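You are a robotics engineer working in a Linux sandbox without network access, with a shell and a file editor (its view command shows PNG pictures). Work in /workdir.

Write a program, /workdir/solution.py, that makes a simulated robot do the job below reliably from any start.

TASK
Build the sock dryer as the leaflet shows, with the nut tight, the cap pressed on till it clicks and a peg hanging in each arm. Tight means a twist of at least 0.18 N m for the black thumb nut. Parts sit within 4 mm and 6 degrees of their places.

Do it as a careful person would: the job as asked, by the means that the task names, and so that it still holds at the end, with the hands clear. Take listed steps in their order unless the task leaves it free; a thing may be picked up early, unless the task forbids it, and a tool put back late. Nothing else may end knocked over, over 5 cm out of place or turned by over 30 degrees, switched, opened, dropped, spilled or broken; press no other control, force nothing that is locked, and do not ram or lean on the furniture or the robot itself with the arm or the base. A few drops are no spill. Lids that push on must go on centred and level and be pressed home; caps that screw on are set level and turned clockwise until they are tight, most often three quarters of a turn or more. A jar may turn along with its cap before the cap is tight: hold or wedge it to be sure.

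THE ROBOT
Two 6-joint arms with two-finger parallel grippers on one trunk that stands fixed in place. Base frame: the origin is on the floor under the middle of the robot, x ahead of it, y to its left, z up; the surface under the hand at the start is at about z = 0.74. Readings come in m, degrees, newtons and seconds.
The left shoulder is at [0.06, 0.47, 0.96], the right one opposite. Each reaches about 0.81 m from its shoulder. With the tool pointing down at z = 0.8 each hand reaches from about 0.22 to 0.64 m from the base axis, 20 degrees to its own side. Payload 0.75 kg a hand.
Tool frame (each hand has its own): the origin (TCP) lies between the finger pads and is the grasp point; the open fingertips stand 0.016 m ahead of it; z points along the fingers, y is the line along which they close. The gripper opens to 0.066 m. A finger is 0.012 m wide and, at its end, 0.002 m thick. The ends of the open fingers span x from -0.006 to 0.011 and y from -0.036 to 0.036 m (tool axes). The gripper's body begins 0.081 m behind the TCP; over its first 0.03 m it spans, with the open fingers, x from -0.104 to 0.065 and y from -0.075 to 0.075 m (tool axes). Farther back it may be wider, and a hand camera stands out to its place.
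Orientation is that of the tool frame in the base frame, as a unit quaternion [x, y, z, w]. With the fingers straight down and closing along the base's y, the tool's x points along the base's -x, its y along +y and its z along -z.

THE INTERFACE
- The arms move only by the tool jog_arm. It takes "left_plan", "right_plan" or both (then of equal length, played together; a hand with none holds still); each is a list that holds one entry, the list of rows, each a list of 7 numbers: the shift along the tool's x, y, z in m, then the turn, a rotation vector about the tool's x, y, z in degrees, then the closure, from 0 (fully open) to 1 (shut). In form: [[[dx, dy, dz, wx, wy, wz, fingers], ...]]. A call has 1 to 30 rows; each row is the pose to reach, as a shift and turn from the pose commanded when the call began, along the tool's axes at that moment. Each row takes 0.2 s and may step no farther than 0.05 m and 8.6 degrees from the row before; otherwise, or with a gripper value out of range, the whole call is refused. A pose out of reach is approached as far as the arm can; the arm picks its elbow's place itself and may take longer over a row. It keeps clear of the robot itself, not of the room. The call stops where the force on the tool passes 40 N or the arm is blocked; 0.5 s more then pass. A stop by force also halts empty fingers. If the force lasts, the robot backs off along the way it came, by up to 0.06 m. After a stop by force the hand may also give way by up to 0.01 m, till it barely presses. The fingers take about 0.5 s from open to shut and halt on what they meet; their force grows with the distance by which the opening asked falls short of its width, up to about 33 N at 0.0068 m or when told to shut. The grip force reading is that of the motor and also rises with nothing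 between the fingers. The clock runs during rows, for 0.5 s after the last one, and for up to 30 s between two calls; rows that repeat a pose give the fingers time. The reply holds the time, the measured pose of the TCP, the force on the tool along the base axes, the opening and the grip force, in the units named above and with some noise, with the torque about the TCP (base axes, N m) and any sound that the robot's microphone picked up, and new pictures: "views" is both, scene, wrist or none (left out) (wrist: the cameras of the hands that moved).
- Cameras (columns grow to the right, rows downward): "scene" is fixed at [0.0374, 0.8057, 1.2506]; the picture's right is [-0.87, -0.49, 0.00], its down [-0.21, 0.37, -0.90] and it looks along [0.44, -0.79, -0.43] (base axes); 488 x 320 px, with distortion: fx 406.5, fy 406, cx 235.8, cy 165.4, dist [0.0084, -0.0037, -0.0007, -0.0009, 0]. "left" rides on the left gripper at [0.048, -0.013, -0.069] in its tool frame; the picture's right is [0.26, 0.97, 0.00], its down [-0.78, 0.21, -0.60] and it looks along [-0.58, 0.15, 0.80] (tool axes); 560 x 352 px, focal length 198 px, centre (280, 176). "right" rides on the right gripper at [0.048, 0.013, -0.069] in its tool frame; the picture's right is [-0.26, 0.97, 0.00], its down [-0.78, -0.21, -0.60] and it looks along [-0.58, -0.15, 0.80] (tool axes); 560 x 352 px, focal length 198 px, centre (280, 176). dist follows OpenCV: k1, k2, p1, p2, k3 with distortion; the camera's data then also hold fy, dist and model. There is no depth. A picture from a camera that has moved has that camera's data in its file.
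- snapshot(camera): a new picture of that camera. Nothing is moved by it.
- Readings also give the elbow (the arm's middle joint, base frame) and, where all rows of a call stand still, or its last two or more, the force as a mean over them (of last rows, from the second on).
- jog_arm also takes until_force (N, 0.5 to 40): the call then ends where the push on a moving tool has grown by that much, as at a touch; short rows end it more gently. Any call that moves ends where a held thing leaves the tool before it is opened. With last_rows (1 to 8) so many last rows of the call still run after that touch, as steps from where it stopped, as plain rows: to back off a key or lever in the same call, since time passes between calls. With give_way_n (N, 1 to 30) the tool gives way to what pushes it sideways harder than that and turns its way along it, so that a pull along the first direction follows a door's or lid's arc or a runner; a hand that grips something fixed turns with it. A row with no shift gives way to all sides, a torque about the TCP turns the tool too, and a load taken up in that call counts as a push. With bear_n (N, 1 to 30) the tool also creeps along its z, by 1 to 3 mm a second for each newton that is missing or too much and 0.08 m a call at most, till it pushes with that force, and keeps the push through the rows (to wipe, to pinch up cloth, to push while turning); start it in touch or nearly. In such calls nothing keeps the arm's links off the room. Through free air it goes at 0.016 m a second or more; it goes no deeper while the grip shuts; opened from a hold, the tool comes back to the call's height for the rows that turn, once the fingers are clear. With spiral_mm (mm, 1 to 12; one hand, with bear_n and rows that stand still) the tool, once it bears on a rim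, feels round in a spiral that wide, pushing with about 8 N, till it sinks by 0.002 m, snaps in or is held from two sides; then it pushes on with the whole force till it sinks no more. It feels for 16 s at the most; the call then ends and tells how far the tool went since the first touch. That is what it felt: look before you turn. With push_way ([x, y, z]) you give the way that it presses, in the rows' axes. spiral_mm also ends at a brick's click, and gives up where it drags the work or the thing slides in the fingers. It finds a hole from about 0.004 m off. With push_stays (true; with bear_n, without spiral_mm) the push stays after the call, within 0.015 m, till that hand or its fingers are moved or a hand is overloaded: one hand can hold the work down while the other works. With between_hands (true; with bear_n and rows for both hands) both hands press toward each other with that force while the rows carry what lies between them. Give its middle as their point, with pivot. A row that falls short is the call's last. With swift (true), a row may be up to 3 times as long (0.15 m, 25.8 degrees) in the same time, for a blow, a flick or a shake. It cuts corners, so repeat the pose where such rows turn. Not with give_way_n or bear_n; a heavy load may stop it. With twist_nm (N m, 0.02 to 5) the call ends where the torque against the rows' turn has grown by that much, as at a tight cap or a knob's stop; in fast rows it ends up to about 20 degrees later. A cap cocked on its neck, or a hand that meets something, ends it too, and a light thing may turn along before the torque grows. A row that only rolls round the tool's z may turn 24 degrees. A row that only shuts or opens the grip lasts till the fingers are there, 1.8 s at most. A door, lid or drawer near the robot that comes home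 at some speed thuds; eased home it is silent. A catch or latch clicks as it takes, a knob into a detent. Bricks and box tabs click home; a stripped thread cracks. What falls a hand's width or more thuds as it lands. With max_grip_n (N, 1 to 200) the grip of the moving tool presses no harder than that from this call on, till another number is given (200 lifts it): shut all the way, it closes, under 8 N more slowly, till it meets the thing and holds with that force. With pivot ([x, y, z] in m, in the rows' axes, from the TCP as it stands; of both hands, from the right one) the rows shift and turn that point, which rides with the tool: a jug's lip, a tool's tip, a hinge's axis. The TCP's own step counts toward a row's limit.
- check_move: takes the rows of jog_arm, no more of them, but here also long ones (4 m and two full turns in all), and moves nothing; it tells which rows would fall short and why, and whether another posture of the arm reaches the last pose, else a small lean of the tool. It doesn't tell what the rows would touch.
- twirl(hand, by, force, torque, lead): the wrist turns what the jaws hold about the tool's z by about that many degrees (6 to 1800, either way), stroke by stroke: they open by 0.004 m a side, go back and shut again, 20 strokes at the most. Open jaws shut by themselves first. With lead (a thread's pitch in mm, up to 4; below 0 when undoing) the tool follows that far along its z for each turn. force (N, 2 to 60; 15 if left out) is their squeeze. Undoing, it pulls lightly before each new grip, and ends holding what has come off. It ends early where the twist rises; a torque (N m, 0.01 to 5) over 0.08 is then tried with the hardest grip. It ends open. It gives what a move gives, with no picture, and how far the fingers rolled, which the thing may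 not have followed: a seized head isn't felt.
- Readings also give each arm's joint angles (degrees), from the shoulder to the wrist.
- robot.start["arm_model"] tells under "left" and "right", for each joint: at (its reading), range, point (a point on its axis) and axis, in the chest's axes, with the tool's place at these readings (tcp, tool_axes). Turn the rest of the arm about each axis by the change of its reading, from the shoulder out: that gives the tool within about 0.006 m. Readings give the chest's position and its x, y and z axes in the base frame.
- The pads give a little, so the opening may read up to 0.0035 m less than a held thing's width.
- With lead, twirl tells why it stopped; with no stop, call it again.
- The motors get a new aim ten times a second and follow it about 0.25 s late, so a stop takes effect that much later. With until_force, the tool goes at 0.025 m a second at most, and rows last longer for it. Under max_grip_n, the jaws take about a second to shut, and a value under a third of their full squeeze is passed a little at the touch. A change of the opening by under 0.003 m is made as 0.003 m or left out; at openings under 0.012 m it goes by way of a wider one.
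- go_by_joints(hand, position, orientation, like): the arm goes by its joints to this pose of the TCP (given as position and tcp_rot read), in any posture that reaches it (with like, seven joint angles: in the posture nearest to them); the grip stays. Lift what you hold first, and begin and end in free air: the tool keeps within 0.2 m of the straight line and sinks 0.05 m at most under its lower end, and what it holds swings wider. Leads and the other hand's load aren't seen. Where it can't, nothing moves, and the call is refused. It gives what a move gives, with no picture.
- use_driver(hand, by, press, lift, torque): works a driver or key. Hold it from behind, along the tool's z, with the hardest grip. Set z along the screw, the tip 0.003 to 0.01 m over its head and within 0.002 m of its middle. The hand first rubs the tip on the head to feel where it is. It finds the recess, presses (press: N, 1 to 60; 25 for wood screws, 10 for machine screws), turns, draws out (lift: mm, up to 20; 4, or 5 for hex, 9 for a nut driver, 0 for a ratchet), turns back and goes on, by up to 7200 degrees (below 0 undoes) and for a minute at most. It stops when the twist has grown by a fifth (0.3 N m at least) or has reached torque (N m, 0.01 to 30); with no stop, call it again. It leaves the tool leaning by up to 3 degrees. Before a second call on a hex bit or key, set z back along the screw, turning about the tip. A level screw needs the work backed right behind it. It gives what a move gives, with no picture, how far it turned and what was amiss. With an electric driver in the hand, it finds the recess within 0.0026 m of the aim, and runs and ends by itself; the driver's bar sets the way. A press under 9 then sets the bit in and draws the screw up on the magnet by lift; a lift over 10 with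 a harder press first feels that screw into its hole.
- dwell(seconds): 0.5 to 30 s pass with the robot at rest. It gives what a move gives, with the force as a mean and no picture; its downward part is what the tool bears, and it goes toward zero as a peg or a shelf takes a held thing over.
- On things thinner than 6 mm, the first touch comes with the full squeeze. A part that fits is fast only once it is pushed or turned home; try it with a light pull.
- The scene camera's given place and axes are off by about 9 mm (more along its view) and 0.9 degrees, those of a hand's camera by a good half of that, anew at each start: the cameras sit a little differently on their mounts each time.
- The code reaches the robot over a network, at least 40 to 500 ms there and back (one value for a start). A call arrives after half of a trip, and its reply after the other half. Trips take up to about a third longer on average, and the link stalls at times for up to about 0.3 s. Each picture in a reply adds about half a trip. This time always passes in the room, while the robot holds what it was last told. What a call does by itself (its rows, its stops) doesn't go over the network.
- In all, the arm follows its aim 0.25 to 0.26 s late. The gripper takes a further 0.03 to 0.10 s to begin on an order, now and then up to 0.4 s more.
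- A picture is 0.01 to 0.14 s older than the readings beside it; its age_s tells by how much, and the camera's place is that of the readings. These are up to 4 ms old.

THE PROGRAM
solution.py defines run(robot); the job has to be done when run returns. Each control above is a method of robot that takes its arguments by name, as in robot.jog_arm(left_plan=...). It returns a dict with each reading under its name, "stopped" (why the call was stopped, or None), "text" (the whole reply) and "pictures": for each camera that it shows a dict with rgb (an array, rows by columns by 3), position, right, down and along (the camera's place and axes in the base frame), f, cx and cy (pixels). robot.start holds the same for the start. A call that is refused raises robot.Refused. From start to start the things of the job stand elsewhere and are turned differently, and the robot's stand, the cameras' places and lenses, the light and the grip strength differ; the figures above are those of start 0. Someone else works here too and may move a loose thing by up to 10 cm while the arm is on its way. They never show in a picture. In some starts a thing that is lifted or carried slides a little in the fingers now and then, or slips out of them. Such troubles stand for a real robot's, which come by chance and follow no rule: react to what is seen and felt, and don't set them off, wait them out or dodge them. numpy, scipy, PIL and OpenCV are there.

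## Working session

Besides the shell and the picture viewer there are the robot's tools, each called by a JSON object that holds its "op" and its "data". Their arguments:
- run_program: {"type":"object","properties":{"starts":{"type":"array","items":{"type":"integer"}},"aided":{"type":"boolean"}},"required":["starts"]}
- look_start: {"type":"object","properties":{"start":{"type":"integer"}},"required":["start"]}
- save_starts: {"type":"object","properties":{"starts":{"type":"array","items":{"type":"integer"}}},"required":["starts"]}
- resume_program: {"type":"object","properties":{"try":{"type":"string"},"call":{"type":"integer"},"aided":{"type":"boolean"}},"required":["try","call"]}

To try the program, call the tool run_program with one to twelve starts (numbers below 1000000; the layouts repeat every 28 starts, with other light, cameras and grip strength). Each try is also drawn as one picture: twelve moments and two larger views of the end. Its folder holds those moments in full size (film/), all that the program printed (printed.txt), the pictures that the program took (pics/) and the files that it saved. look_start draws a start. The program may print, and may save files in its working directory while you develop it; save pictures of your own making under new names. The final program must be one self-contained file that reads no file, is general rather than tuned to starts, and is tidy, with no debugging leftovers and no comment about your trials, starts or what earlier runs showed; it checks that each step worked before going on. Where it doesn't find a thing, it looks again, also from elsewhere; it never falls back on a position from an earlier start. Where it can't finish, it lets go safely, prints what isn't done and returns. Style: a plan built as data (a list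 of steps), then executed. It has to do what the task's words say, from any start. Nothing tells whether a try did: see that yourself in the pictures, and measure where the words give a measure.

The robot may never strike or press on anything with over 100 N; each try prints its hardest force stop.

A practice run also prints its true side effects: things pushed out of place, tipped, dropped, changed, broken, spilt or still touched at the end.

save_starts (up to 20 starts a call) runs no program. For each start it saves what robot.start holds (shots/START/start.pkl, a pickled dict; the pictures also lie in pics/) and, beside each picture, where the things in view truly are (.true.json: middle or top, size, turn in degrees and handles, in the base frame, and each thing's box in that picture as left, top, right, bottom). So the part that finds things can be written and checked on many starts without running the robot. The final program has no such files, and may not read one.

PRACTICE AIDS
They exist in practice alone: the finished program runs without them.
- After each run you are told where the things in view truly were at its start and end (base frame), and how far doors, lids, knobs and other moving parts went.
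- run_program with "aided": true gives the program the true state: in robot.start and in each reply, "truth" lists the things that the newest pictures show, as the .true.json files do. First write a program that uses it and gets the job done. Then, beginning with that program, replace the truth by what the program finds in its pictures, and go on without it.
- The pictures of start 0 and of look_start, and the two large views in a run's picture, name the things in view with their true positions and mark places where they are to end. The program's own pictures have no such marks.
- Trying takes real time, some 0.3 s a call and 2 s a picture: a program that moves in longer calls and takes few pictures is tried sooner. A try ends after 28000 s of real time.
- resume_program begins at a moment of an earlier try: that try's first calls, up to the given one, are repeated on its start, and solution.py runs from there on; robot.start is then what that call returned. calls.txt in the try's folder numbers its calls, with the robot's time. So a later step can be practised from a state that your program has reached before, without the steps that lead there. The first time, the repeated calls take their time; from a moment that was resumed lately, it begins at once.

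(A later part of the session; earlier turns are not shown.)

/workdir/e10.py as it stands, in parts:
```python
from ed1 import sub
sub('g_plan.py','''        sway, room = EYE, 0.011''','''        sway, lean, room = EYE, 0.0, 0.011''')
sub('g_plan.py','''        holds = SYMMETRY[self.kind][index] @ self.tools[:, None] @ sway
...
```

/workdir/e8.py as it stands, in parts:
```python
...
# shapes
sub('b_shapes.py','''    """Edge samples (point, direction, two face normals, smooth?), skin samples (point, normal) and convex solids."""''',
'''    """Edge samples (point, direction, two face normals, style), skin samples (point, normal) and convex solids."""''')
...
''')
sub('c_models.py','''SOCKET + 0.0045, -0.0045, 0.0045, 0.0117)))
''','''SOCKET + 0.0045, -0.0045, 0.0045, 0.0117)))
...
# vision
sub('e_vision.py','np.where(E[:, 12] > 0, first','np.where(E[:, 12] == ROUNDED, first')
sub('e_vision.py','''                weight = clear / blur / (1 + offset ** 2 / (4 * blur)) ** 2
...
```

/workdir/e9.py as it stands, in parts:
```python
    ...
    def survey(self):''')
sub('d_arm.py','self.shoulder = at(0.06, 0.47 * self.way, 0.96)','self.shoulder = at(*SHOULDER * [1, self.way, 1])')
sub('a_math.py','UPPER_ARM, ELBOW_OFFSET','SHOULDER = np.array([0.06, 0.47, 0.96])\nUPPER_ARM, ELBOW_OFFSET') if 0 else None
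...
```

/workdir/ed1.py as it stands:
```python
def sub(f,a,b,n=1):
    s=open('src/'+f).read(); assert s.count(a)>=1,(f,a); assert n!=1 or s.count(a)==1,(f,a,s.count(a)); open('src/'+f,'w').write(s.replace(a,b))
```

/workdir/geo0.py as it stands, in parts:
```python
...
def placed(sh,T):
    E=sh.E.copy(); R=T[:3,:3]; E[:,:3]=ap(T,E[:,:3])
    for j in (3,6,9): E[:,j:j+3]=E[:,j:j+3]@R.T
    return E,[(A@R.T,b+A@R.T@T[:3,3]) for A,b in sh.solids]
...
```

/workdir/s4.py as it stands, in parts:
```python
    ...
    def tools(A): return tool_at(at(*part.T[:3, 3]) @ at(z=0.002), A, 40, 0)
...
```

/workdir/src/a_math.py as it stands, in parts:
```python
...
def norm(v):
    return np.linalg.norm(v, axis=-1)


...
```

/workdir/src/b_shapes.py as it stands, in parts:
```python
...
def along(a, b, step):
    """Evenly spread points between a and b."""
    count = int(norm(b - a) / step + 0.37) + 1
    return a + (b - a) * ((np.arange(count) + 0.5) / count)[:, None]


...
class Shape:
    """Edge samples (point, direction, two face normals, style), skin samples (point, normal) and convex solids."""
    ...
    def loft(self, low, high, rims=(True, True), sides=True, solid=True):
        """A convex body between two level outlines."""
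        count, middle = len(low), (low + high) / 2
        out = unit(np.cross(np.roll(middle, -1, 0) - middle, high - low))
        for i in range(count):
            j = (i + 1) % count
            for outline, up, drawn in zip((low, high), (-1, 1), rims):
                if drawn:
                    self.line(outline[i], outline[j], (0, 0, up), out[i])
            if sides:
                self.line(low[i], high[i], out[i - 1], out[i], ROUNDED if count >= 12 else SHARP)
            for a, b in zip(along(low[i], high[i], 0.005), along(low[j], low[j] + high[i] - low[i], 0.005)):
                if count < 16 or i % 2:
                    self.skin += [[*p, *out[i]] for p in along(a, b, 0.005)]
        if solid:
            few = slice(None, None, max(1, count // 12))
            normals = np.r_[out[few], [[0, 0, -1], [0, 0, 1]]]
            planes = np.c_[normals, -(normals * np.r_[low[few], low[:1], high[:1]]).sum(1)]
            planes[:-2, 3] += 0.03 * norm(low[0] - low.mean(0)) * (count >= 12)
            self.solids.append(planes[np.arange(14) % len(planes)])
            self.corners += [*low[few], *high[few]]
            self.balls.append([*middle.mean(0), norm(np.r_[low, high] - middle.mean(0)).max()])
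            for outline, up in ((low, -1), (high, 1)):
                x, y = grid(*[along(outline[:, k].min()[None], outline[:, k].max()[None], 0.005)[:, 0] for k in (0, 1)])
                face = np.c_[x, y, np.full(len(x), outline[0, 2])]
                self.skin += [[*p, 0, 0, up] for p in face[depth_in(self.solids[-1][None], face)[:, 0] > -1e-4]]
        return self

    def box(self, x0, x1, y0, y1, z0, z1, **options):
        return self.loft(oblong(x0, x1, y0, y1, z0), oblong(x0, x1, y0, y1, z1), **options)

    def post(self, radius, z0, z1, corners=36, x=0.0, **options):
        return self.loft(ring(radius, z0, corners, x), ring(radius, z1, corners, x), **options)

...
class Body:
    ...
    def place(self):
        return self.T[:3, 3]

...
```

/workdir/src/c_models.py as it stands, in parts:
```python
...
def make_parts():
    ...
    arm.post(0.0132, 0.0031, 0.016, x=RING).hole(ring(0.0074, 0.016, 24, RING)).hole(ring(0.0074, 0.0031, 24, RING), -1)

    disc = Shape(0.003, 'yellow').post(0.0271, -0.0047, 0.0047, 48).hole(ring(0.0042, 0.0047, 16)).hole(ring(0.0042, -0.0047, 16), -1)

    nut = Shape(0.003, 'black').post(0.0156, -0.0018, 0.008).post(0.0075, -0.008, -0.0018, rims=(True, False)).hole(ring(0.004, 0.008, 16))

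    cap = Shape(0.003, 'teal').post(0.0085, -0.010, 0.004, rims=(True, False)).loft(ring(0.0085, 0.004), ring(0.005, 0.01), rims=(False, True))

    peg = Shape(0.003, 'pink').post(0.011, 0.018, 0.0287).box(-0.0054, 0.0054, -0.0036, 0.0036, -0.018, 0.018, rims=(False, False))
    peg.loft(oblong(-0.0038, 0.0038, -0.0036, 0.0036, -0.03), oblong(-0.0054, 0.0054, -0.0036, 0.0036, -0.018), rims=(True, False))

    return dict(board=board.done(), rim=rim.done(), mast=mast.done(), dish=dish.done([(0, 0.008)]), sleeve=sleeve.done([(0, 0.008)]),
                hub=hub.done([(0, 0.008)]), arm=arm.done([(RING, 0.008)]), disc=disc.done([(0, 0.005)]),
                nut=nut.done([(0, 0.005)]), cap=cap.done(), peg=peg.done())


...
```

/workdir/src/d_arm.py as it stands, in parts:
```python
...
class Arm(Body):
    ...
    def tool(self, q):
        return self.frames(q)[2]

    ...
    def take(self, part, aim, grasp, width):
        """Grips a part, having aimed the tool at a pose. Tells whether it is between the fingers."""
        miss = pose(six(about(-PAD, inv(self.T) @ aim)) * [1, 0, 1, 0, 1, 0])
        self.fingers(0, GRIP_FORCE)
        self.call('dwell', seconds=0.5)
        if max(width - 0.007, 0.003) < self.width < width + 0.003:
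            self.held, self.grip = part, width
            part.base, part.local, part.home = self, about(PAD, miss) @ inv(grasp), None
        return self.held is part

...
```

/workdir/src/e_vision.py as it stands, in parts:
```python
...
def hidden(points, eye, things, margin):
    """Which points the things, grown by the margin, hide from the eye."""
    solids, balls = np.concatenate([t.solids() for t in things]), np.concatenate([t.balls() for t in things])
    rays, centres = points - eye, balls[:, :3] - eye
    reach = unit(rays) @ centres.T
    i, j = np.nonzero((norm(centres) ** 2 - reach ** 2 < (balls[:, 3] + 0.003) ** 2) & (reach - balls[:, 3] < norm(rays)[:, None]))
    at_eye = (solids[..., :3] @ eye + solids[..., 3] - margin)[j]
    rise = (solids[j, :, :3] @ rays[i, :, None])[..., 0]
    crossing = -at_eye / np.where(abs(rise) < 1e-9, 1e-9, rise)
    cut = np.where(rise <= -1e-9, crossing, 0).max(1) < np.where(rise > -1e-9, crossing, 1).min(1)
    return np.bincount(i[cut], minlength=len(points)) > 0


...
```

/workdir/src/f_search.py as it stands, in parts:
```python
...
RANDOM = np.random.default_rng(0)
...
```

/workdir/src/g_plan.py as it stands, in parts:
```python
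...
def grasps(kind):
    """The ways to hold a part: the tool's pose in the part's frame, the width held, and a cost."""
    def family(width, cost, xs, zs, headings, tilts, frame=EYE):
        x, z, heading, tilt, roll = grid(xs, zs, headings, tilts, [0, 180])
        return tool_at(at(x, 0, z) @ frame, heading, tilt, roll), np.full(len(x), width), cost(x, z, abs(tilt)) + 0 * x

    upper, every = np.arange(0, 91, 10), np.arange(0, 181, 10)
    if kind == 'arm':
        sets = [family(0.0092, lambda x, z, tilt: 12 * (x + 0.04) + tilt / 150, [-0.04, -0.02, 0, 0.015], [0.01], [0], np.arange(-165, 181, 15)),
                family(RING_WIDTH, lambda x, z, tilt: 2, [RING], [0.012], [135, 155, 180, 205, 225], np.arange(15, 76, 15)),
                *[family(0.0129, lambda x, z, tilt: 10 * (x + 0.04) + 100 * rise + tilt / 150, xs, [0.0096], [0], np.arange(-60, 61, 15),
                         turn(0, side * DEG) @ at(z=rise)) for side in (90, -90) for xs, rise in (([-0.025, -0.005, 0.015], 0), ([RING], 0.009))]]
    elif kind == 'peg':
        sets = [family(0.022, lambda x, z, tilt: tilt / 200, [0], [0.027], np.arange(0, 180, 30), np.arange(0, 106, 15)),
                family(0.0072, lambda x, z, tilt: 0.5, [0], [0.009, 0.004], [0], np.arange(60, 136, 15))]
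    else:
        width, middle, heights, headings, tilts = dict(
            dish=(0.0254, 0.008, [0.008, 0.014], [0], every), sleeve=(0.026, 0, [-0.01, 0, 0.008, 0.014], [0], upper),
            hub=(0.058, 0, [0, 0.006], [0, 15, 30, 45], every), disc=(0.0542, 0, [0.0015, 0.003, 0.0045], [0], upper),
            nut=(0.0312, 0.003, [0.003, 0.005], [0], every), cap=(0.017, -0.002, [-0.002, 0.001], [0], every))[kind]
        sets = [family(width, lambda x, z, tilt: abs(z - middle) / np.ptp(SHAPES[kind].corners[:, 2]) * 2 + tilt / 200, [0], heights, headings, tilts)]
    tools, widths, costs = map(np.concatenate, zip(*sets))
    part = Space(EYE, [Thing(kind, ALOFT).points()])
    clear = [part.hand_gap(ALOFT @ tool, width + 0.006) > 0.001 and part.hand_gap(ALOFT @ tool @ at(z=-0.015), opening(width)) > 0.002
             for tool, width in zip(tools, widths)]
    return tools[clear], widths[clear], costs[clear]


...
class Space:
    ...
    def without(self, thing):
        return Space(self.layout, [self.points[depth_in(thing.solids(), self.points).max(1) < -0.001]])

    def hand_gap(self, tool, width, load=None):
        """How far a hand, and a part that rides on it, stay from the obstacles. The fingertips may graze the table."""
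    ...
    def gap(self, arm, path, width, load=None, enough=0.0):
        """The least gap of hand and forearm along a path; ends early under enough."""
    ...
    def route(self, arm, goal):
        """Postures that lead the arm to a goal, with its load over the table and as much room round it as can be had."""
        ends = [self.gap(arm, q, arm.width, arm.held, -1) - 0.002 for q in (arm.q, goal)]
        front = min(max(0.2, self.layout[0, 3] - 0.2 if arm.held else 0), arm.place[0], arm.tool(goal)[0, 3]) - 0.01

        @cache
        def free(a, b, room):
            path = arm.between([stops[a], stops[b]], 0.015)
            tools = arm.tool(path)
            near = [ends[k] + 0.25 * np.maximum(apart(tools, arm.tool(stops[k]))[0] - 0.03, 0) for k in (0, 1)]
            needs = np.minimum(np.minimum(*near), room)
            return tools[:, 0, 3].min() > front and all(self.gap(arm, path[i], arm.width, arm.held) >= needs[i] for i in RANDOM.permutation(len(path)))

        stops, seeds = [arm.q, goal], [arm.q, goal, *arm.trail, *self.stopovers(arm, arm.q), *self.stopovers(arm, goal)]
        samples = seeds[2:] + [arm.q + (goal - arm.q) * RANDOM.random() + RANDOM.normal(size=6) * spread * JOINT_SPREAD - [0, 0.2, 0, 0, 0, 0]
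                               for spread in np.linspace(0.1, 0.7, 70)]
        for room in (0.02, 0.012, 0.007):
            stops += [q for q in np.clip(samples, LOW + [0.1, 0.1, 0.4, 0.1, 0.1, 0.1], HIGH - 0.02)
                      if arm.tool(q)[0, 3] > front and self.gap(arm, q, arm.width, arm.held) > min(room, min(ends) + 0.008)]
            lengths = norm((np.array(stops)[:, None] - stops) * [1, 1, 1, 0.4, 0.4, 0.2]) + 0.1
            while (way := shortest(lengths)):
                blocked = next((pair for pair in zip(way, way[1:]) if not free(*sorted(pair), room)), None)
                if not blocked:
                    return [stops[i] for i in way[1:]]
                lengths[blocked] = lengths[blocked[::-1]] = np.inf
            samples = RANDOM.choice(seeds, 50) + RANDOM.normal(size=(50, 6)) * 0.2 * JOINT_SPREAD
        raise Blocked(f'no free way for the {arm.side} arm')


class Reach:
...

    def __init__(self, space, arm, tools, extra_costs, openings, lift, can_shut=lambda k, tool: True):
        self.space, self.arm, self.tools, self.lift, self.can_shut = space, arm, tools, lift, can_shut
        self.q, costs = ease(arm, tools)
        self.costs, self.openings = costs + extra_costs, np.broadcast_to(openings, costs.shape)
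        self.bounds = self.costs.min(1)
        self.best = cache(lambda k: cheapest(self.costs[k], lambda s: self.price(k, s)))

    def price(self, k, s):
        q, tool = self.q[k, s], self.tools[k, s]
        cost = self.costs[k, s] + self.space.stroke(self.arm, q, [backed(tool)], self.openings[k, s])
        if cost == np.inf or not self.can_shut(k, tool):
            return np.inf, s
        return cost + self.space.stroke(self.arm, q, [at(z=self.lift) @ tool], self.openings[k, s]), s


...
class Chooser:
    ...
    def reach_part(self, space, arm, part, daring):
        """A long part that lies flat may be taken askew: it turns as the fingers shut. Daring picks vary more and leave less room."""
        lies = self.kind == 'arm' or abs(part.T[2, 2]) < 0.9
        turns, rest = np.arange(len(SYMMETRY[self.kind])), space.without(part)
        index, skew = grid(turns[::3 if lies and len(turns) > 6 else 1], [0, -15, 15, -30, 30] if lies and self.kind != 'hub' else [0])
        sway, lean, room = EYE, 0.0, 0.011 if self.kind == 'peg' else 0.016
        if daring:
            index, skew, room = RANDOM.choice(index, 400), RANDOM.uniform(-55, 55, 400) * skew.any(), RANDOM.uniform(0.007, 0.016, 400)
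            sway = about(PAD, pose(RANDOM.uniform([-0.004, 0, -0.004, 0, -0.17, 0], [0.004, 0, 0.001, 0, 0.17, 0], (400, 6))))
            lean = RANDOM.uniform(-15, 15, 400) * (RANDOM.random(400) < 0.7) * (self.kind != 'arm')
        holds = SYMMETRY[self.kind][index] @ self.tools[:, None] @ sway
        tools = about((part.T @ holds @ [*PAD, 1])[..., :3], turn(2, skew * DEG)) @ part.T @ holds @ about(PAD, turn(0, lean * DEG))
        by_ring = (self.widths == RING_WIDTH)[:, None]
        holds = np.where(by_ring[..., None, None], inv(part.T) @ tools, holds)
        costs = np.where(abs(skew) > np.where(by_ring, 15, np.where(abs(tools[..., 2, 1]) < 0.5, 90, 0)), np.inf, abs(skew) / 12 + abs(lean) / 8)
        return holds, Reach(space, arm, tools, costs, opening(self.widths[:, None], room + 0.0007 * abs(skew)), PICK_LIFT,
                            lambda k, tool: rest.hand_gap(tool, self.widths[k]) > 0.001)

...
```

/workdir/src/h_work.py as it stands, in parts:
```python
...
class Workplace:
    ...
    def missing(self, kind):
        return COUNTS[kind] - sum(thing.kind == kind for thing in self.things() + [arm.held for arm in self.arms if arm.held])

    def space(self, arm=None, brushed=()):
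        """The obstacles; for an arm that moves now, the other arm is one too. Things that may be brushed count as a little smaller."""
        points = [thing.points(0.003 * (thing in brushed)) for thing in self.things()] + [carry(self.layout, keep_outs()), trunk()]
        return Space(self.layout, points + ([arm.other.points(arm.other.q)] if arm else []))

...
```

```bash
cd /workdir; cat src/i_build.py src/j_plan.py
```

```text
# ---------------------------------------------------------------- handling parts

HOVER = 0.015
TIGHT, NUT_SEAT, NUT_GRIP = 0.24, 0.9495, 0.0035


def nose(kind):
    """The point of a part that enters first."""
    return np.array([TENON * (kind == 'arm'), 0, SHAPES[kind].corners[:, 2].min()])


def offset(part, goal):
    """Where a part's nose is from that of a goal pose, and by how much the part leans."""
    return (part.T - goal.T)[:3] @ [*nose(part.kind), 1], np.arccos(min(abs(part.T[:3, 2] @ goal.T[:3, 2]), 1))


def tool_over(arm, goal, height):
    """The tool pose that holds the part at a height over its goal."""
    return at(z=height) @ goal.T @ inv(arm.held.local)


class Builder(Workplace):
    """Picks parts up, passes them on and puts them in their seats."""

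    def lose(self, part, reason):
        self.loose = [thing for thing in self.loose if thing is not part]
        self.placed = {name: thing for name, thing in self.placed.items() if thing is not part}
        self.vanished = part.ride(None)
        raise Setback(f'the {part.kind} {reason}')

    def close_in(self, arm, part, aim, grasp, width, gap):
        """Moves in on a part and grips it. Tells whether it is held."""
        arm.way_out = arm.T
        arm.fingers(gap)
        arm.settle(backed(aim, 0.025), 0.002, 2)
        arm.settle(aim, 0.0012, 4)
        return arm.take(part, aim, grasp, width)

    def pick(self, part, arm, q, aim, grasp, width, gap):
        self.park(arm.other)
        self.travel_near(arm, q, backed(arm.tool(q)))
        self.open_up(arm)
        expected = part.T
        self.sight(self.snap(arm), part, resting_play(part))
        if part.rating < 0.55:
            self.lose(part, 'is not where it was')
        if not near(expected, part.T, 0.012, 12):
            return
        if not self.close_in(arm, part, part.T @ aim, grasp, width, gap):
            self.lose(part, 'is not between the fingers')
        self.loose.remove(part)
        arm.way_out = at(z=PICK_LIFT) @ arm.T
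        arm.glide(arm.way_out)

    def inspect(self, holder):
        """Measures with both cameras how the part sits in the hand. Tells whether it was seen well."""
        self.sight(self.snap(holder, holder.other), holder.held, gripped_play(holder))
        return holder.held.rating > 0.6

    def hand_over(self, giver, grasp, width):
        taker, part = giver.other, giver.held
        offer, take = meeting(self.space(), giver, grasp, width) or (None, None)
        self.park(taker)
        self.travel(giver, offer)
        self.travel_near(taker, take, taker.tool(take) @ at(z=-0.05))
        self.open_up(taker)
        expected = part.local
        if not self.inspect(giver):
            self.set_down(giver)
        if not near(expected, part.local, 0.006, 10):
            return
        if not self.close_in(taker, part, part.T @ grasp, grasp, width, opening(width)):
            raise Setback(f'the {taker.side} hand missed the {part.kind}')
        giver.held, taker.way_out, giver.way_out = None, None, giver.T @ at(z=-0.05)
        giver.fingers(opening(giver.grip))
        giver.glide(giver.way_out)
        self.open_up(giver)
        self.inspect(taker)

    def set_down(self, arm):
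        """Lays the held part on the board, to be found and picked up afresh."""
        self.park(arm.other)
        q = spare_place(self.space(arm), arm)
        self.travel(arm, None if q is None else arm.line(q, [at(z=0.05) @ arm.tool(q)])[-1])
        arm.way_out = arm.T
        arm.follow(arm.line(arm.q, [arm.tool(q)]))
        self.lose(arm.release(opening(arm.grip)), 'needs a new grip')

    def fetch(self, step, seat):
        """Gets a part into a hand that can put it in its seat. Gives that arm, its posture there and the part's pose."""
        for _ in range(8):
            chooser = Chooser(self.space(), self.arms, step.kind, seat.T, step.depth + HOVER)
            arm = next((arm for arm in self.arms if arm.held), None)
            if not arm:
                parts = [part for part in self.loose if part.kind == step.kind]
                pick = chooser.from_table(self.space(), parts) or chooser.from_table(self.space(), parts, daring=True) \
                    or chooser.from_table(self.space(brushed=set(self.things()) - set(parts)), parts, daring=True)
                if not pick:
                    self.loose = [part for part in self.loose if part.kind != step.kind]
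                    raise Setback(f'no {step.kind} can be taken')
                self.pick(*pick)
            elif not (move := chooser.from_hand(arm)):
                self.set_down(arm)
            elif move[0]:
                self.hand_over(arm, *move[1])
            else:
                return arm, *move[1]
        raise Setback(f'the {step.kind} does not come to hand')

    def line_up(self, arm, q, goal, depth, afresh):
        """Holds the part just over the mouth of its seat, with the other hand watching."""
        mouth, watcher, expected = (at(z=depth + 0.004) @ goal.T @ [*nose(arm.held.kind), 1])[:3], arm.other, arm.held.local
        sweep = [arm.points(p, OPEN) for p in arm.line(q, [backed(arm.tool(q)), arm.tool(q), at(z=depth) @ arm.tool(q)], 0.04)]
        cameras, misses = [(arm.T @ arm.mount)[:3, 3]], 0
        for _ in range(6):
            if afresh:
                self.view(watcher, mouth, 0.11, 25, cameras, sweep)
                cameras.append((watcher.T @ watcher.mount)[:3, 3])
            afresh = not self.inspect(arm)
            misses += afresh
            if misses == 3:
                arm.glide(arm.way_out)
                self.set_down(arm)
            if not afresh:
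                if not near(expected, arm.held.local, 0.006, 8):
                    raise Setback(f'the {arm.held.kind} has shifted in the hand')
                shift, lean = offset(arm.held, goal)
                arm.settle(tool_over(arm, goal, depth + 0.004), 0.0006, 4)
                if norm((shift - [0, 0, depth + 0.004]) * [1, 1, 0.5]) < 0.002 and lean < 3 * DEG:
                    break

    def rub(self, arm, goal, aside):
        """Sweeps the part's nose over the mouth under a light push, the way that the arm is soft, on lines to either side."""
        middle = tool_over(arm, goal, offset(arm.held, goal)[0][2] - 0.005)
        outward = unit((goal.place - arm.shoulder[:3, 3]) * [1, 1, 0])
        point = (middle @ arm.held.local @ [*nose(arm.held.kind), 1])[:3]
        arm.glide(*[at(*out * aside * outward + across * 0.006 * np.cross(outward, [0, 0, 1])) @ about(point, turn(2, 40 * aside * out * across)) @ middle
                    for out, across in ((1, 0), (1, 1), (1, -1), (-1, -1), (-1, 1), (-1, 0))], step=0.003)

    def lower(self, arm, goal, depth, stop):
        """Lowers the part to a height over its goal; where it catches, feels round for the way in. Tells whether it got there."""
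        part, stalls, height = arm.held, 0, offset(arm.held, goal)[0][2]
        while height > stop + (0.003 if stalls else 0.001) and stalls < 5:
            if stalls > 1:
                self.rub(arm, goal, 0.0008 * stalls - 0.0012)
            else:
                guided = goal.place[2] + height + nose(part.kind)[2] < HEXAGON_TOP - 0.008 and depth - height > 0.008
                arm.glide(tool_over(arm, goal, max(height - (0.015 if guided else 0.007 if stalls else 0.005), stop - 0.003)), step=0.004)
            shift, _ = offset(part, goal)
            sank, height = shift[2] < height - 0.001, shift[2]
            if stalls > 1 and sank:
                part.local = inv(arm.T) @ at(*-shift[:2]) @ part.T
            stalls = 0 if sank else stalls + 1
        self.relax(arm)
        return stalls < 5

    def relax(self, arm):
        arm.push([arm.T], PAD, [np.zeros(3)])

    def press(self, arm):
        """Pushes the held part down, harder and harder, till it clicks."""
        tool, point = arm.T, carry(arm.held.local, nose(arm.held.kind)[None])[0]
        for force in (7, 10, 13, 16, 19, 22):
            if arm.heard_click() or not arm.push([tool] * 3, point, [(0, 0, -force)] * 3):
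                break
        self.relax(arm)
        if not arm.heard_click():
            raise Setback(f'the {arm.held.kind} does not click')

    def accept(self, step, part, goal):
        """Counts a part as placed if it was seen in its seat, and heard to click where it has to."""
        shift, lean = offset(part, goal)
        if self.arms[0].heard_click() if step.snap else part.rating > 0.5 and norm(shift) < 0.0035 and lean < 10 * DEG:
            part.ride(goal.base)
            part.home = goal.local
            if step.kind != 'peg':
                part.local = part.home = step.seat
            self.placed[step.name] = part
        return step.name in self.placed

    def look_at_seat(self, step, seat):
        """Looks for a part that has left the hand in its seat, or caught above it."""
        pictures = []
        for arm in self.arms:
            self.park(arm.other)
            if self.view(arm, seat.place + [0, 0, step.depth / 2], 0.14 + step.depth / 3, 40):
                pictures += self.snap(arm)
        heights, yaws = grid(np.arange(0, step.depth + 0.004, 0.005), [0, 45, 90, 135] if step.kind == 'peg' else [0])
        part = Thing(step.kind, seat.local, seat.base)
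        self.sight(pictures, part, 2 * seated_play(part), at(z=heights) @ seat.local @ turn(2, yaws * DEG))
        if not self.accept(step, part, seat) and part.rating > 0.7:
            self.loose.append(part.ride(None))

    def install(self, step):
        """Puts a part in its seat."""
        seat = Body(step.seat, self.placed.get(step.base, self.stand))
        if self.vanished and norm((self.vanished.place - seat.place)[:2]) < 0.04:
            self.look_at_seat(step, seat)
        if self.missing(step.kind):
            self.look_for(step.kind)
        self.vanished = None
        if step.name in self.placed:
            return
        arm, q, goal = self.fetch(step, seat)
        stop = goal[2, 3] - seat.place[2]
        goal = Body(at(z=-stop) @ goal).ride(seat.base)
        self.park(arm.other)
        self.travel_near(arm, q, tool_over(arm, goal, step.depth + HOVER))
        arm.way_out, arm.sounds, arm.other.sounds = arm.T, '', ''
        for attempt in range(4):
            self.line_up(arm, q, goal, step.depth, afresh=attempt % 2 == 0)
            down = self.lower(arm, goal, step.depth, stop + step.snap)
            if step.snap and arm.heard_click() or down and (not self.inspect(arm) or offset(arm.held, goal)[0][2] < stop + step.snap + 0.004):
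                break
            arm.glide(at(z=step.depth + 0.005 - offset(arm.held, goal)[0][2]) @ arm.T)
        else:
            raise Setback(f'the {step.kind} does not go in')
        if step.snap:
            self.press(arm)
        arm.way_out = backed(arm.T)
        part = arm.release(opening(arm.grip, RELEASE_ROOM))
        arm.glide(arm.way_out)
        self.open_up(arm)
        part.base, part.local = goal.base, goal.local
        self.sight(self.snap(arm, arm.other), part, 2 * seated_play(part))
        if not self.accept(step, part, goal):
            self.lose(part, 'is not seen in its seat')

    def brace(self, arm, q):
        """Holds the stand down with the shut fingers."""
        if q is None:
            raise Setback(f'the {arm.side} hand cannot hold the stand')
        self.travel_near(arm, q, backed(arm.tool(q)))
        self.open_up(arm)
        on_stand = inv(self.stand.T) @ arm.tool(q)
        self.sight(self.snap(arm))
        arm.way_out = arm.T
        arm.fingers(0.001)
        arm.settle(self.stand.T @ on_stand, 0.0015)
        for sink in (0.004, 0.008):
            arm.glide(at(z=-sink) @ self.stand.T @ on_stand)
        arm.push([arm.T] * 3, PAD + [0, 0, 0.005], [(0, 0, -16)] * 3)

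    def wind(self, arm, nut, path, twists):
        """Turns the gripped nut along a swing, in smaller steps once it resists, and notes the twists. Tells whether it is tight."""
        done, rise = 0, 0
        while done < len(path) - 1:
            last = min(done + (1 if rise > 0.08 else 5), len(path) - 1)
            arm.go(path[last:done:-3][::-1])
            twists.append(arm.twist(nut.place))
            done, idle = last, np.clip(np.median(twists), 0.03, 0.12)
            rise = twists[-1] - idle
            if rise > TIGHT or len(twists) > 12 and min(twists[-12:]) - idle > TIGHT - 0.04:
                arm.call('dwell', seconds=0.5)
                if arm.twist(nut.place) > TIGHT - 0.01:
                    return True
        return False

    def tighten(self, step):
        """Turns the nut down in swings of the hand, while the other hand holds the stand."""
        nut, space, choices = self.placed[step.base], self.space(), []
        for arm in self.arms:
            cost, swing = swings(space, arm, (*nut.place[:2], NUT_SEAT + NUT_GRIP))
            if swing:
                other_cost, q = bracing(space.plus(*[arm.points(q, OPEN) for q in swing[0][::2]]), arm.other, self.stand.T)
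                choices.append((cost + other_cost, arm, swing, q))
        if not choices:
            raise Setback('no hand can swing round the nut')
        cost, arm, (path, headings, tilt, roll), q = min(choices, key=lambda choice: choice[0])
        self.park(arm)
        self.brace(arm.other, q)
        self.travel_near(arm, path[0], backed(arm.tool(path[0])))
        arm.way_out, twists = arm.T, []
        for stroke in range(int(10 * 360 / np.ptp(headings))):
            if stroke % 2 == 0:
                self.open_up(arm)
                self.sight(self.snap(arm), nut, spread(nut, at(*nut.place), (0.3, 0.3, 1.5), (0.5, 0.5, 1)))
                arm.fingers(0.044)
            path = arm.trace(tool_at(at(*nut.place) @ at(z=NUT_GRIP), np.arange(headings[0], headings[-1] - 1, -2.5), tilt, roll), path[0])
            if path is None:
                raise Setback('the hand cannot swing round the nut')
            arm.go(path[:np.argmin(norm(path - arm.q)) + 1:3][::-1])
            arm.fingers(0.02)
            tight = self.wind(arm, nut, path, twists)
            self.relax(arm)
            arm.fingers(0.044)
            if tight:
                break
        arm.way_out = backed(arm.T)
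        self.recover()
        if not tight:
            raise Setback('the nut does not get tight')
        nut.local = nut.home = at(z=NUT_SEAT)

    def recover(self):
        """Gets both hands out of any tight place, the empty ones first."""
        for arm in sorted(self.arms, key=lambda arm: bool(arm.held)):
            self.vanished, arm.lost = arm.lost or self.vanished, None
            way_out, arm.way_out = arm.way_out, None
            if not arm.held and arm.closure == 1:
                arm.fingers(arm.width + 0.012)
            if arm.held:
                arm.held.base = arm
            if way_out is not None:
                arm.glide(way_out)
                self.open_up(arm)


# ---------------------------------------------------------------- the job

# A seat is a pose on the part that an earlier step (base) has placed, or on the stand. The part slides into it by a depth,
# and the last bit (snap) only under a firm push.
Step = namedtuple('Step', 'name action kind base seat depth snap', defaults=(None, None, None, 0, 0))
ARM_ANGLES = (30, 330, 90, 270, 150, 210)


def on_mast(name, kind, height, yaw=0, snap=0):
    return Step(name, Builder.install, kind, None, at(z=height) @ turn(2, yaw * DEG), MAST_TOP - height - nose(kind)[2], snap)


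PLAN = [
    Step('find the parts', lambda builder, step: builder.survey()),
    on_mast('dish', 'dish', 0.790),
    on_mast('lower sleeve', 'sleeve', 0.832),
    on_mast('upper sleeve', 'sleeve', 0.874),
    on_mast('hub', 'hub', 0.9067, yaw=30),
    *[Step(f'arm {k + 1}', Builder.install, 'arm', 'hub', turn(2, (angle - 30) * DEG) @ at(SOCKET - TENON, 0, 0.0086), 0.0176)
      for k, angle in enumerate(ARM_ANGLES)],
    on_mast('disc', 'disc', 0.9362),
    on_mast('nut', 'nut', 0.957),
    Step('tighten the nut', Builder.tighten, 'nut', 'nut'),
    on_mast('cap', 'cap', 0.9725, snap=0.0015),
    *[Step(f'peg {k + 1}', Builder.install, 'peg', f'arm {k + 1}', at(RING, 0, -0.002), 0.048) for k in range(6)],
]


def attempt(builder, step, tries=12):
    """Carries out a step, beginning again after each setback. Tells whether it was done."""
    for setbacks in range(tries):
        for arm in builder.arms:
            arm.whim = RANDOM.normal(size=(2, 6)) * [[np.pi], [0.12 * min(setbacks, 4)]]
        try:
            builder.recover()
            step.action(builder, step)
            return True
        except Setback as setback:
            print(f'{step.name}: {setback}')
    return False


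def clear_hands(builder, step):
    for arm in builder.arms:
        if arm.held:
            builder.set_down(arm)
    for arm in builder.arms:
        builder.park(arm)


def run(robot):
    builder = Builder(robot)
    for index, step in enumerate(PLAN):
        if not attempt(builder, step):
            print('Not done:', ', '.join(step.name for step in PLAN[index:]))
            break
    else:
        print('The sock dryer is built.')
    if not attempt(builder, Step('clear the hands', clear_hands)):
        print('Not done: clear the hands')
```

```bash
cd /workdir; cat dev.py s7.py mk.py ed1.py; ls; cat off.py; cat ev.py; cat evs.py
```

```text
import fcntl, pickle, time, traceback, os, io, base64
np.set_printoptions(precision=3, suppress=True, linewidth=200)
LOG = None
CAP = [2900]
def say(*a):
    print(*a, file=LOG, flush=True) if LOG else print(*a)
class Rec:
    def __init__(s, robot, n0=0): s.r, s.start, s.Refused, s.log, s.n, s.t = robot, robot.start, robot.Refused, [], n0, 0
    def __getattr__(s, name):
        if name.startswith('__'): raise AttributeError(name)
        def f(**kw):
            r = getattr(s.r, name)(**kw); s.n += 1; s.t = r.get('time_s', s.t)
            s.log = [(s.n, name, kw, {k: ({c: {**p, 'rgb': cv2.imencode('.png', p['rgb'])[1]} for c, p in v.items()} if k == 'pictures' else v) for k, v in r.items()})]
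            with open('log.pk', 'ab') as f: pickle.dump(s.log[0], f)
            if s.n > CAP[0]: raise RuntimeError('too many calls')
            if r.get('stopped'): say('   STOP', s.n, name, r['stopped'])
            for k in r:
                if 'heard' in k or 'reach' in k: say('   NOTE', s.n, k, r[k])
            return r
        return f
def fmt(T): return np.round(six(T) / [.001, .001, .001, DEG, DEG, DEG], 1)
def overlay(p, things, free, sc=2):
    im = cv2.resize(np.clip(p.tones[..., ::-1], 0, 255).astype(np.uint8), None, fx=sc, fy=sc, interpolation=cv2.INTER_CUBIC)
    for t in things:
        for u in p.project(carry(t.T, p.outline(t, things)[:, :3]))[0]:
            cv2.circle(im, tuple(np.round((u + .5) * sc - .5).astype(int)), 1, (0, 0, 255) if t is free else (0, 255, 0), -1)
    return im
def wrap_method(cls, name):
    def deco(f):
        old = getattr(cls, name); setattr(cls, name, lambda self, *a, **k: f(old, self, *a, **k))
    return deco
@wrap_method(Workplace, 'sight')
def _(old, self, pictures, part=None, *a, **k):
    T, S, t = part and part.T, self.stand.T, time.time()
    with open(f's{self.robot.n:04d}.pkl', 'wb') as f: Pk(f).dump(((self, part, a, [p.n for p in pictures]), self.robot.n))
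    old(self, pictures, part, *a, **k)
    say('   sight', self.robot.n, f'{part.kind} {part.rating:.2f} {fmt(inv(T) @ part.T)}' if part else '', f'stand {self.stand.rating:.2f}', fmt(inv(self.layout) @ self.stand.T)[[0, 1, 5]],
        *[f'{p.arm.side[0]} {1000 * apart(p.T, p.home)[0]:.1f}' for p in pictures], f'{time.time() - t:.1f}s')
    things = list(dict.fromkeys([*self.things(), *[part] * bool(part)]))
    cv2.imwrite(f'o{self.robot.n:04d}.jpg', np.hstack([overlay(p, things, part) for p in pictures[:2]]), [cv2.IMWRITE_JPEG_QUALITY, 75])
@wrap_method(Picture, '__init__')
def _(old, self, arm, data): old(self, arm, data); self.n = arm.robot.n
@wrap_method(Workplace, 'gather')
def _(old, self, pictures, kinds):
    with open(f'g{self.robot.n:04d}.pkl', 'wb') as f: Pk(f).dump(((self, list(kinds), [(p.n, p.T) for p in pictures]), self.robot.n))
    n = len(self.loose)
    with open(f'/tmp/gather{os.getpid() % 3}.lock', 'w') as lock:
        fcntl.flock(lock, fcntl.LOCK_EX); old(self, pictures, kinds)
    say('   gather', self.robot.n, len(pictures), *[f'{t.kind}:{t.rating:.2f}' + (f'@{np.round(t.place, 3)} up {t.T[2, 2]:.1f}' if len(kinds) == 1 else '') for t in self.loose[n:]], 'missing', [k for k in COUNTS if self.missing(k)])
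@wrap_method(Chooser, 'from_table')
def _(old, self, space, parts, **k):
    t = time.time(); c = old(self, space, parts, **k)
    if c: say(f'   pick {time.time() - t:.1f}s', c.arm.side, k, 'skew', round(apart(c.aim, c.grasp)[1] / DEG), 'w', c.width, round(c.opening, 3), 'part', np.round(c.part.place, 3), 'pad', np.round(carry(c.aim, PAD[None])[0], 3), 'z', np.round(c.arm.tool(c.q)[:3, 2], 2), 'q', np.round(c.q / DEG))
    return c
@wrap_method(Chooser, 'from_hand')
def _(old, self, arm):
    t = time.time(); c = old(self, arm)
    say(f'   from_hand {time.time() - t:.1f}s', arm.side, c and (c[0], (np.round(c[1][0] / DEG), np.round(c[1][1][2, 3], 3)) if not c[0] else (np.round(carry(c[1][0], PAD[None])[0], 3), c[1][1])))
    return c
@wrap_method(Arm, 'take')
def _(old, self, part, aim, grasp, width):
    m = fmt(inv(self.T) @ aim); r = old(self, part, aim, grasp, width); say('   take', self.robot.n, self.side, r, width, self.width, m); return r
@wrap_method(Builder, 'rub')
def _(old, self, arm, goal, radius):
    a = offset(arm.held, goal)[0]; old(self, arm, goal, radius); say('   rub', self.robot.n, round(radius * 1000, 1), np.round(1000 * a, 1), np.round(1000 * offset(arm.held, goal)[0], 1))
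@wrap_method(Builder, 'lower')
def _(old, self, arm, goal, *a):
    s = offset(arm.held, goal)[0]; r = old(self, arm, goal, *a); say('   lower', self.robot.n, r, np.round(1000 * s, 1), np.round(1000 * offset(arm.held, goal)[0], 1)); return r
@wrap_method(Builder, 'accept')
def _(old, self, step, part, goal):
    s, l = offset(part, goal); r = old(self, step, part, goal); say('   accept', r, np.round(1000 * s, 1), round(l / DEG, 1), round(part.rating, 2)); return r
class Pk(pickle.Pickler):
    def persistent_id(s, o):
        if isinstance(o, Rec): return ('robot',)
        if isinstance(o, Shape): return ('shape', next(k for k, v in SHAPES.items() if v is o))
        if isinstance(o, type) and globals().get(o.__name__) is o and o.__name__ in ('Builder', 'Arm', 'Thing', 'Body'): return ('class', o.__name__)
def checkpoint(b, name):
    with open(f'ck_{name}.pkl', 'wb') as f: Pk(f).dump((b, b.robot.n))
    say('CK', name, 'call', b.robot.n, 't', round(b.robot.t), time.strftime('%H:%M:%S'))
def restore(data, rec):
    u = pickle.Unpickler(io.BytesIO(data)); u.persistent_load = lambda i: rec if i[0] == 'robot' else SHAPES[i[1]] if i[0] == 'shape' else globals()[i[1]]
    b, rec.n = u.load()
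    for a in b.arms: a.__dict__.setdefault('whim', np.zeros((2, 6))); a.__dict__.setdefault('anchored', True)
    return b
_print = print
def steps(b, first=0, last=99):
    for i, step in list(enumerate(PLAN))[first:last]:
        ok = attempt(b, step, 7)
        checkpoint(b, f'{i:02d}')
        if not ok:
            print('FAILED', i, step.name)
            break
    else: print('DONE', round(b.robot.t))
    attempt(b, Step('clear', clear_hands), 3)
def run(robot):
    global LOG, print
    LOG = open('trace.txt', 'w')
    def print(*a, **k):
        _print(*a, **k)
        if 'file' not in k: _print('>>', rec.n, *a, file=LOG, flush=True)
    rec = Rec(robot)
    with open('log.pk', 'wb') as f: pickle.dump(robot.start, f)
    try:
        b = restore(base64.b64decode(RESUME), rec) if RESUME else Builder(rec)
        if RESUME: [a.read(robot.start) for a in b.arms]
        script(b)
    except Exception:
        print(traceback.format_exc(-4)[-1200:])
@wrap_method(Arm, 'twist')
def _(old, self, point):
    t = old(self, point); say('   wind', self.robot.n, round(t, 2), self.force, self.width, self.other.force); return t
def script(b): steps(b)
import sys,glob,base64
src=''.join(open(f).read() for f in sorted(glob.glob('src/[a-k]_*.py')))
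res=base64.b64encode(open(sys.argv[2],'rb').read()).decode() if len(sys.argv)>2 else ''
open('solution.py','w').write(src+open('dev.py').read()+f'\nRESUME={res!r}\n'+open(sys.argv[1]).read())
compile(open('solution.py').read(),'solution.py','exec')
def sub(f,a,b,n=1):
    s=open('src/'+f).read(); assert s.count(a)>=1,(f,a); assert n!=1 or s.count(a)==1,(f,a,s.count(a)); open('src/'+f,'w').write(s.replace(a,b))
ba0.pkl
bm.py
ck.py
ck_h014.pkl
ck_n019.pkl
conv.py
cr.py
dev.py
e1.py
e10.py
e11.py
e2.py
e3.py
e4.py
e5.py
e6.py
e7.py
e8.py
e9.py
ed1.py
ev.py
ev0a.txt
ev0b.txt
evs.py
ex6.py
ex7.py
ex_lib.py
geo0.py
kin0.py
lg.py
lib1.py
mk.py
model0.py
mont.py
o1.txt
o2.txt
off.py
old
pics
pv.py
replay.py
runs
s1.py
s2.py
s3.py
s4.py
s5.py
s6.py
s7.py
s8.py
s9.py
sh.py
shots
solution.py
src
st.py
start0
t10.py
t11.py
t12.py
t13.py
t14.py
t15.py
t16.py
t17.py
t18.py
t19.py
t20.py
t21.py
t22.py
t23.py
t24.py
t25.py
t26.py
t27.py
t28.py
t29.py
t30.py
t31.py
t32.py
t33.py
t34.py
t35.py
t36.py
t37.py
t38.py
t39.py
t40.py
t41.py
t42.py
t43.py
t44.py
t45.py
t46.py
t47.py
t48.py
t49.py
t50.py
t51.py
t52.py
t53.py
t54.py
t55.py
t8.py
t9.py
tab.py
v
from ck import *
KIND={'peg dish':'dish','mast sleeve':'sleeve','dryer hub':'hub','dryer arm':'arm','hanging peg':'peg','clamp disc':'disc','black thumb nut':'nut','mast cap':'cap'}
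def logged(run):
    run=glob.glob(f'runs/{run}')[0]
    if os.path.exists(run+'/log.pkl'): log,Fk.start=pickle.load(open(run+'/log.pkl','rb'))
    else:
        f=open(run+'/log.pk','rb'); Fk.start=pickle.load(f); log=[]
        with suppress(EOFError,pickle.UnpicklingError):
            while 1: log.append(pickle.load(f))
    return run,log
def pictures_of(b,log,lo,hi):
    out=[]
    for n,name,kw,r in log:
        if n>hi: break
        if 'left_position' in r and n>=lo-3:
            for a in b.arms: a.read(r)
        if n>=lo:
            for c,p in r.get('pictures',{}).items():
                q=Picture(b.arms[c=='right'],{**p,'rgb':cv2.imdecode(p['rgb'],1)}); q.n=n; q.truth=r.get('truth',[]); out.append(q)
    return out
def truth_of(pictures):
    T=[]
    for p in pictures[::-1]:
        for t in p.truth:
            if not any(u['name']==t['name'] and norm(np.array(u['centre'])-t['centre'])<.006 for u in T): T.append(t)
    return T
def surveyed(run):
    run,log=logged(run); b=Builder(Rec(Fk())); n=pickle_n(run,'00'); P=pictures_of(b,log,1,n)
    first=P[:-14]
    b.layout=find_board(first); align(first,b.layout,40)
    b.board,b.stand=Thing('board',b.layout),Thing('mast',b.layout)
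    b.loose=[Thing('peg', b.layout @ at(0.0755, -0.175 - 0.047 * k, 0.789) @ turn(2, np.pi / 2)) for k in range(6)]
    align(P,b.layout,7)
    return b,P
def pickle_n(run,k): return load(f'{run}/ck_{k}.pkl').robot.n
def shift_of(b,T):
    pegs=[t['centre'] for t in T if t['name']=='hanging peg']
    return b.layout[:3,3]-[pegs[0][0]-.076,max(p[1] for p in pegs)+.175,0]
def sheet(ims,cols,out='v/a.png'):
    ims=list(ims)+[0*ims[0]]*(-len(ims)%cols); cv2.imwrite(out,np.vstack([np.hstack(ims[i:i+cols]) for i in range(0,len(ims),cols)]))
def crop(p,thing,things=(),half=70,sc=3):
    im=overlay(p,[thing],thing,sc); u=np.clip(p.project(thing.place[None])[0][0],half,p.size-half).astype(int)*sc
    return im[u[1]-half*sc:u[1]+half*sc,u[0]-half*sc:u[0]+half*sc]
_logs={}
def dump(run,name):
    if run not in _logs: _logs.clear(); _logs[run]=logged(run)
    d,log=_logs[run]; u=pickle.Unpickler(open(f'{d}/{name}.pkl','rb')); rec=Rec(Fk())
    u.persistent_load=lambda i: rec if i[0]=='robot' else SHAPES[i[1]] if i[0]=='shape' else globals()[i[1]]
    x,rec.n=u.load(); b=x[0]
    for a in b.arms: a.__dict__.setdefault('whim', np.zeros((2, 6))); a.__dict__.setdefault('anchored', True)
    keep=[(a.q,a.width) for a in b.arms]; P=[]
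    for n in x[-1]:
        p=pictures_of(b,log,*[n if name[0]=='s' else n[0]]*2)[0]; P.append(p)
        if name[0]=='g': p.fingers; p.local=n[1]
    for a,k in zip(b.arms,keep): a.q,a.width=k
    return (b,P,*x[1:-1])
from off import *
import off
G=sys.modules['ck'].__dict__
raw=[c.cell_contents for c in Workplace.sight.__closure__ if getattr(c.cell_contents,'__name__','')=='sight'][0]
def light(run,name):
    u=pickle.Unpickler(open(f'runs/{run}/{name}.pkl','rb')); rec=Rec(Fk())
    u.persistent_load=lambda i: rec if i[0]=='robot' else SHAPES[i[1]] if i[0]=='shape' else globals()[i[1]]
    return u.load()[0]
def cases(run,kind):
    for f in sorted(glob.glob(f'runs/{run}/s[0-9]*.pkl')):
        name=f[-9:-4]; b,part,a,ns=light(run,name)
        if part is not None and part.kind==kind and any(x.held is part for x in b.arms): yield name,b,part
def nose_error(b,part,T):
    hub=[t for t in T if t['name']=='dryer hub']; H=b.placed['hub']
    if not hub: return
    Ht=at(*hub[0]['centre'])@turn(2,np.arctan2(H.T[1,0],H.T[0,0])+wrap(hub[0]['yaw']*DEG-np.arctan2(H.T[1,0],H.T[0,0]),60*DEG))
    est=inv(H.T)@part.T
    c=[inv(Ht)@at(*t['centre'])@turn(2,t['yaw']*DEG) for t in T if t['name']=='dryer arm']
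    c=[x for x in c if norm(x[:3,3]-est[:3,3])<.02]
    if not c: return
    n=[TENON,0,0,1]; e=(est@n-c[0]@n)[:3]; e[2]=est[2,3]-c[0][2,3]
    return est[:3,:3].T@e*1000
if __name__=='__main__':
  for run in sys.argv[1:]:
    for name,b,part in cases(run,'arm'):
        if 'hub' not in b.placed or not 0.012<(part.place-b.placed['hub'].place)[2]<.06 or norm((part.place-b.placed['hub'].place)[:2])>.085: continue
        b,P,part,a=dump(run,name); T=truth_of(P); t=time.time(); RANDOM.bit_generator.state=np.random.default_rng(0).bit_generator.state
        e0=nose_error(b,part,T)
        raw(b,P,part,*a); e=nose_error(b,part,T)
        if e is not None: print(run[:3],run[9:],name,len(b.placed)-3,P[0].arm.side[0],f'{P[0].arm.grip*1000:.0f} {part.rating:.2f} before {norm(e0[:2]):.1f} after {norm(e[:2]):.1f}',np.round(e,1),f'{time.time()-t:.1f}s',flush=True)
import sys,numpy as np
R=[l.split() for f in sys.argv[1:] for l in open(f) if 'after' in l]
for w in ('9','13','26'):
    e=np.array([float(r[10]) for r in R if r[5]==w])
    if len(e): print(w,len(e),'median %.1f  75%% %.1f  90%% %.1f  max %.1f'%tuple(np.percentile(e,[50,75,90,100])),'over 2.5:',(e>2.5).sum())
print('time',np.mean([float(r[-1][:-1]) for r in R]))
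```

```bash
cd /workdir; cat > e20.py <<'EOF'
from ed1 import sub
# B
sub('b_shapes.py', """            for a, b in zip(along(low[i], high[i], 0.005), along(low[j], low[j] + high[i] - low[i], 0.005)):
                if count < 16 or i % 2:
                    self.skin += [[*p, *out[i]] for p in along(a, b, 0.005)]
""", """            if count < 16 or i % 2:
                for share in along(np.zeros(1), np.ones(1), 0.005 / norm(high[i] - low[i])):
                    self.skin += [[*p, *out[i]] for p in along(*(low + share * (high - low))[[i, j]], 0.005)]
""")
# A
sub('c_models.py', """    peg = Shape(0.003, 'pink').post(0.011, 0.018, 0.0287).box(-0.0054, 0.0054, -0.0036, 0.0036, -0.018, 0.018, rims=(False, False))
""", """    peg = Shape(0.003, 'pink').post(0.011, 0.018, 0.0287).post(0.0066, 0.009, 0.018, rims=(True, False))
    peg.box(-0.0054, 0.0054, -0.0036, 0.0036, -0.018, 0.009, rims=(False, False))
""")
sub('g_plan.py', """                family(0.0072, lambda x, z, tilt: 0.5, [0], [0.009, 0.004], [0], np.arange(60, 136, 15))]
""", """                family(0.0132, lambda x, z, tilt: 0.5, [0], [0.0095], [0, 90], np.arange(75, 136, 15)),
                family(0.0072, lambda x, z, tilt: 0.5, [0], [0.001], [0], np.arange(60, 136, 15))]
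""")
# C
sub('g_plan.py', "can_shut=lambda k, tool: True", "can_shut=lambda k, tool, width: True")
sub('g_plan.py', "not self.can_shut(k, tool):", "not self.can_shut(k, tool, self.openings[k, s]):")
sub('g_plan.py', "lambda k, tool: rest.hand_gap(tool, self.widths[k]) > 0.001)", "lambda k, tool, wide: all(rest.hand_gap(tool, width) > 0.001 for width in np.arange(self.widths[k], wide, 0.007)))")
sub('d_arm.py', "< self.width < width + 0.003:", "< self.width < width + 0.005:")
# D
sub('e_vision.py', '''"""Which points the things, grown by the margin, hide from the eye."""''', '''"""Which points the things, grown by the margin, hide from the eye. What touches the eye hides nothing."""''')
sub('e_vision.py', "return np.bincount(i[cut], minlength=len(points)) > 0", "return np.bincount(i[cut & (at_eye.max(1) > 0.002)], minlength=len(points)) > 0")
# H
sub('i_build.py', "nut, space, choices = self.placed[step.base], self.space(), []", "nut, choices = self.placed[step.base], []\n        space = self.space().without(nut)")
# I
sub('g_plan.py', """        front = min(max(0.2, self.layout[0, 3] - 0.2 if arm.held else 0), arm.place[0], arm.tool(goal)[0, 3]) - 0.01
""", """        limits = (max(0.2, self.layout[0, 3] - 0.2), self.layout[0, 3] + 0.08) if arm.held else (0.2, 1)
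        front, back = min(limits[0], arm.place[0], arm.tool(goal)[0, 3]) - 0.01, max(limits[1], arm.place[0], arm.tool(goal)[0, 3]) + 0.02
""")
sub('g_plan.py', """            return tools[:, 0, 3].min() > front and all(self.gap(arm, path[i], arm.width, arm.held) >= needs[i] for i in RANDOM.permutation(len(path)))
""", """            return (front < tools[:, 0, 3].min() and tools[:, 0, 3].max() < back
                    and all(self.gap(arm, path[i], arm.width, arm.held) >= needs[i] for i in RANDOM.permutation(len(path))))
""")
sub('g_plan.py', "if arm.tool(q)[0, 3] > front and self.gap", "if front < arm.tool(q)[0, 3] < back and self.gap")
sub('i_build.py', "        if self.missing(step.kind):\n", "        if self.missing(step.kind) and not any(arm.held for arm in self.arms):\n")
EOF
python3 e20.py; cat ck.py; cat st.py | head -40; ls runs | tail -20; du -sh runs; df -h . | tail -1
```

```text
import glob,sys
for f in sorted(glob.glob('src/[a-k]_*.py')): exec(compile(open(f).read(),f,'exec'))
exec(open('dev.py').read())
class Fk:
    start=None; Refused=KeyError
def load(f): return restore(open(f,'rb').read(),Rec(Fk()))
import re,glob,sys
want=eval(sys.argv[1])
for f in sorted(sum([glob.glob(f'runs/{b}_*/trace.txt') for b in sys.argv[2:]],[])):
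    seg=[];n0=0
    for l in open(f):
        if l.startswith('CK'):
            k=int(l.split()[1]); n=int(l.split()[3])
            if k in want and n>n0:
                out=[]
                for x in seg:
                    if '   pick' in x: m=re.search(r'(left|right).* w (\S+) .*pad \[(.*?)\] z \[(.*?)\]',x); p=[float(v) for v in m[3].split()]; out.append(f"P{m[1][0]}{float(m[2])*1000:.0f}@{p[0]*1000:.0f},{p[2]*1000:.0f}")
                    elif 'from_hand' in x and 'int64' in x: m=re.search(r'array\(\[(.*?)\]\), np.float64\((.*?)\)',x); p=[float(v) for v in m[1].split(',')]; out.append(f"H{float(m[2])*1000:.0f}@{p[0]*1000:.0f},{p[2]*1000:.0f}")
                    elif '   lower' in x: out.append('v' if 'True' in x else 'X')
                    elif '   rub' in x: out.append('r')
                    elif 'accept' in x: out.append(('ok' if 'True' in x else 'NO')+x.split()[-1][1:])
                    elif x.startswith('>>'): out.append('!'+''.join(x.split(': ')[-1].split()[2:5])[:12])
                s=' '.join(out).replace('r r','rr').replace('r r','rr')
                print(f[5:8],f.split('start')[1].split('/')[0].rjust(2),k,str(n-n0).rjust(4),s[:150])
            seg=[];n0=n
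        else: seg.append(l)
028_start17
028_start19
028_start20
028_start22
028_start23
028_start26
028_start27
028_start4
028_start7
029_start7
030_start1
030_start10
030_start12
030_start17
030_start22
030_start23
030_start3
030_start5
030_start6
030_start9
5.2G	runs
/dev/vda        252G  6.8G   75G   9% /
```

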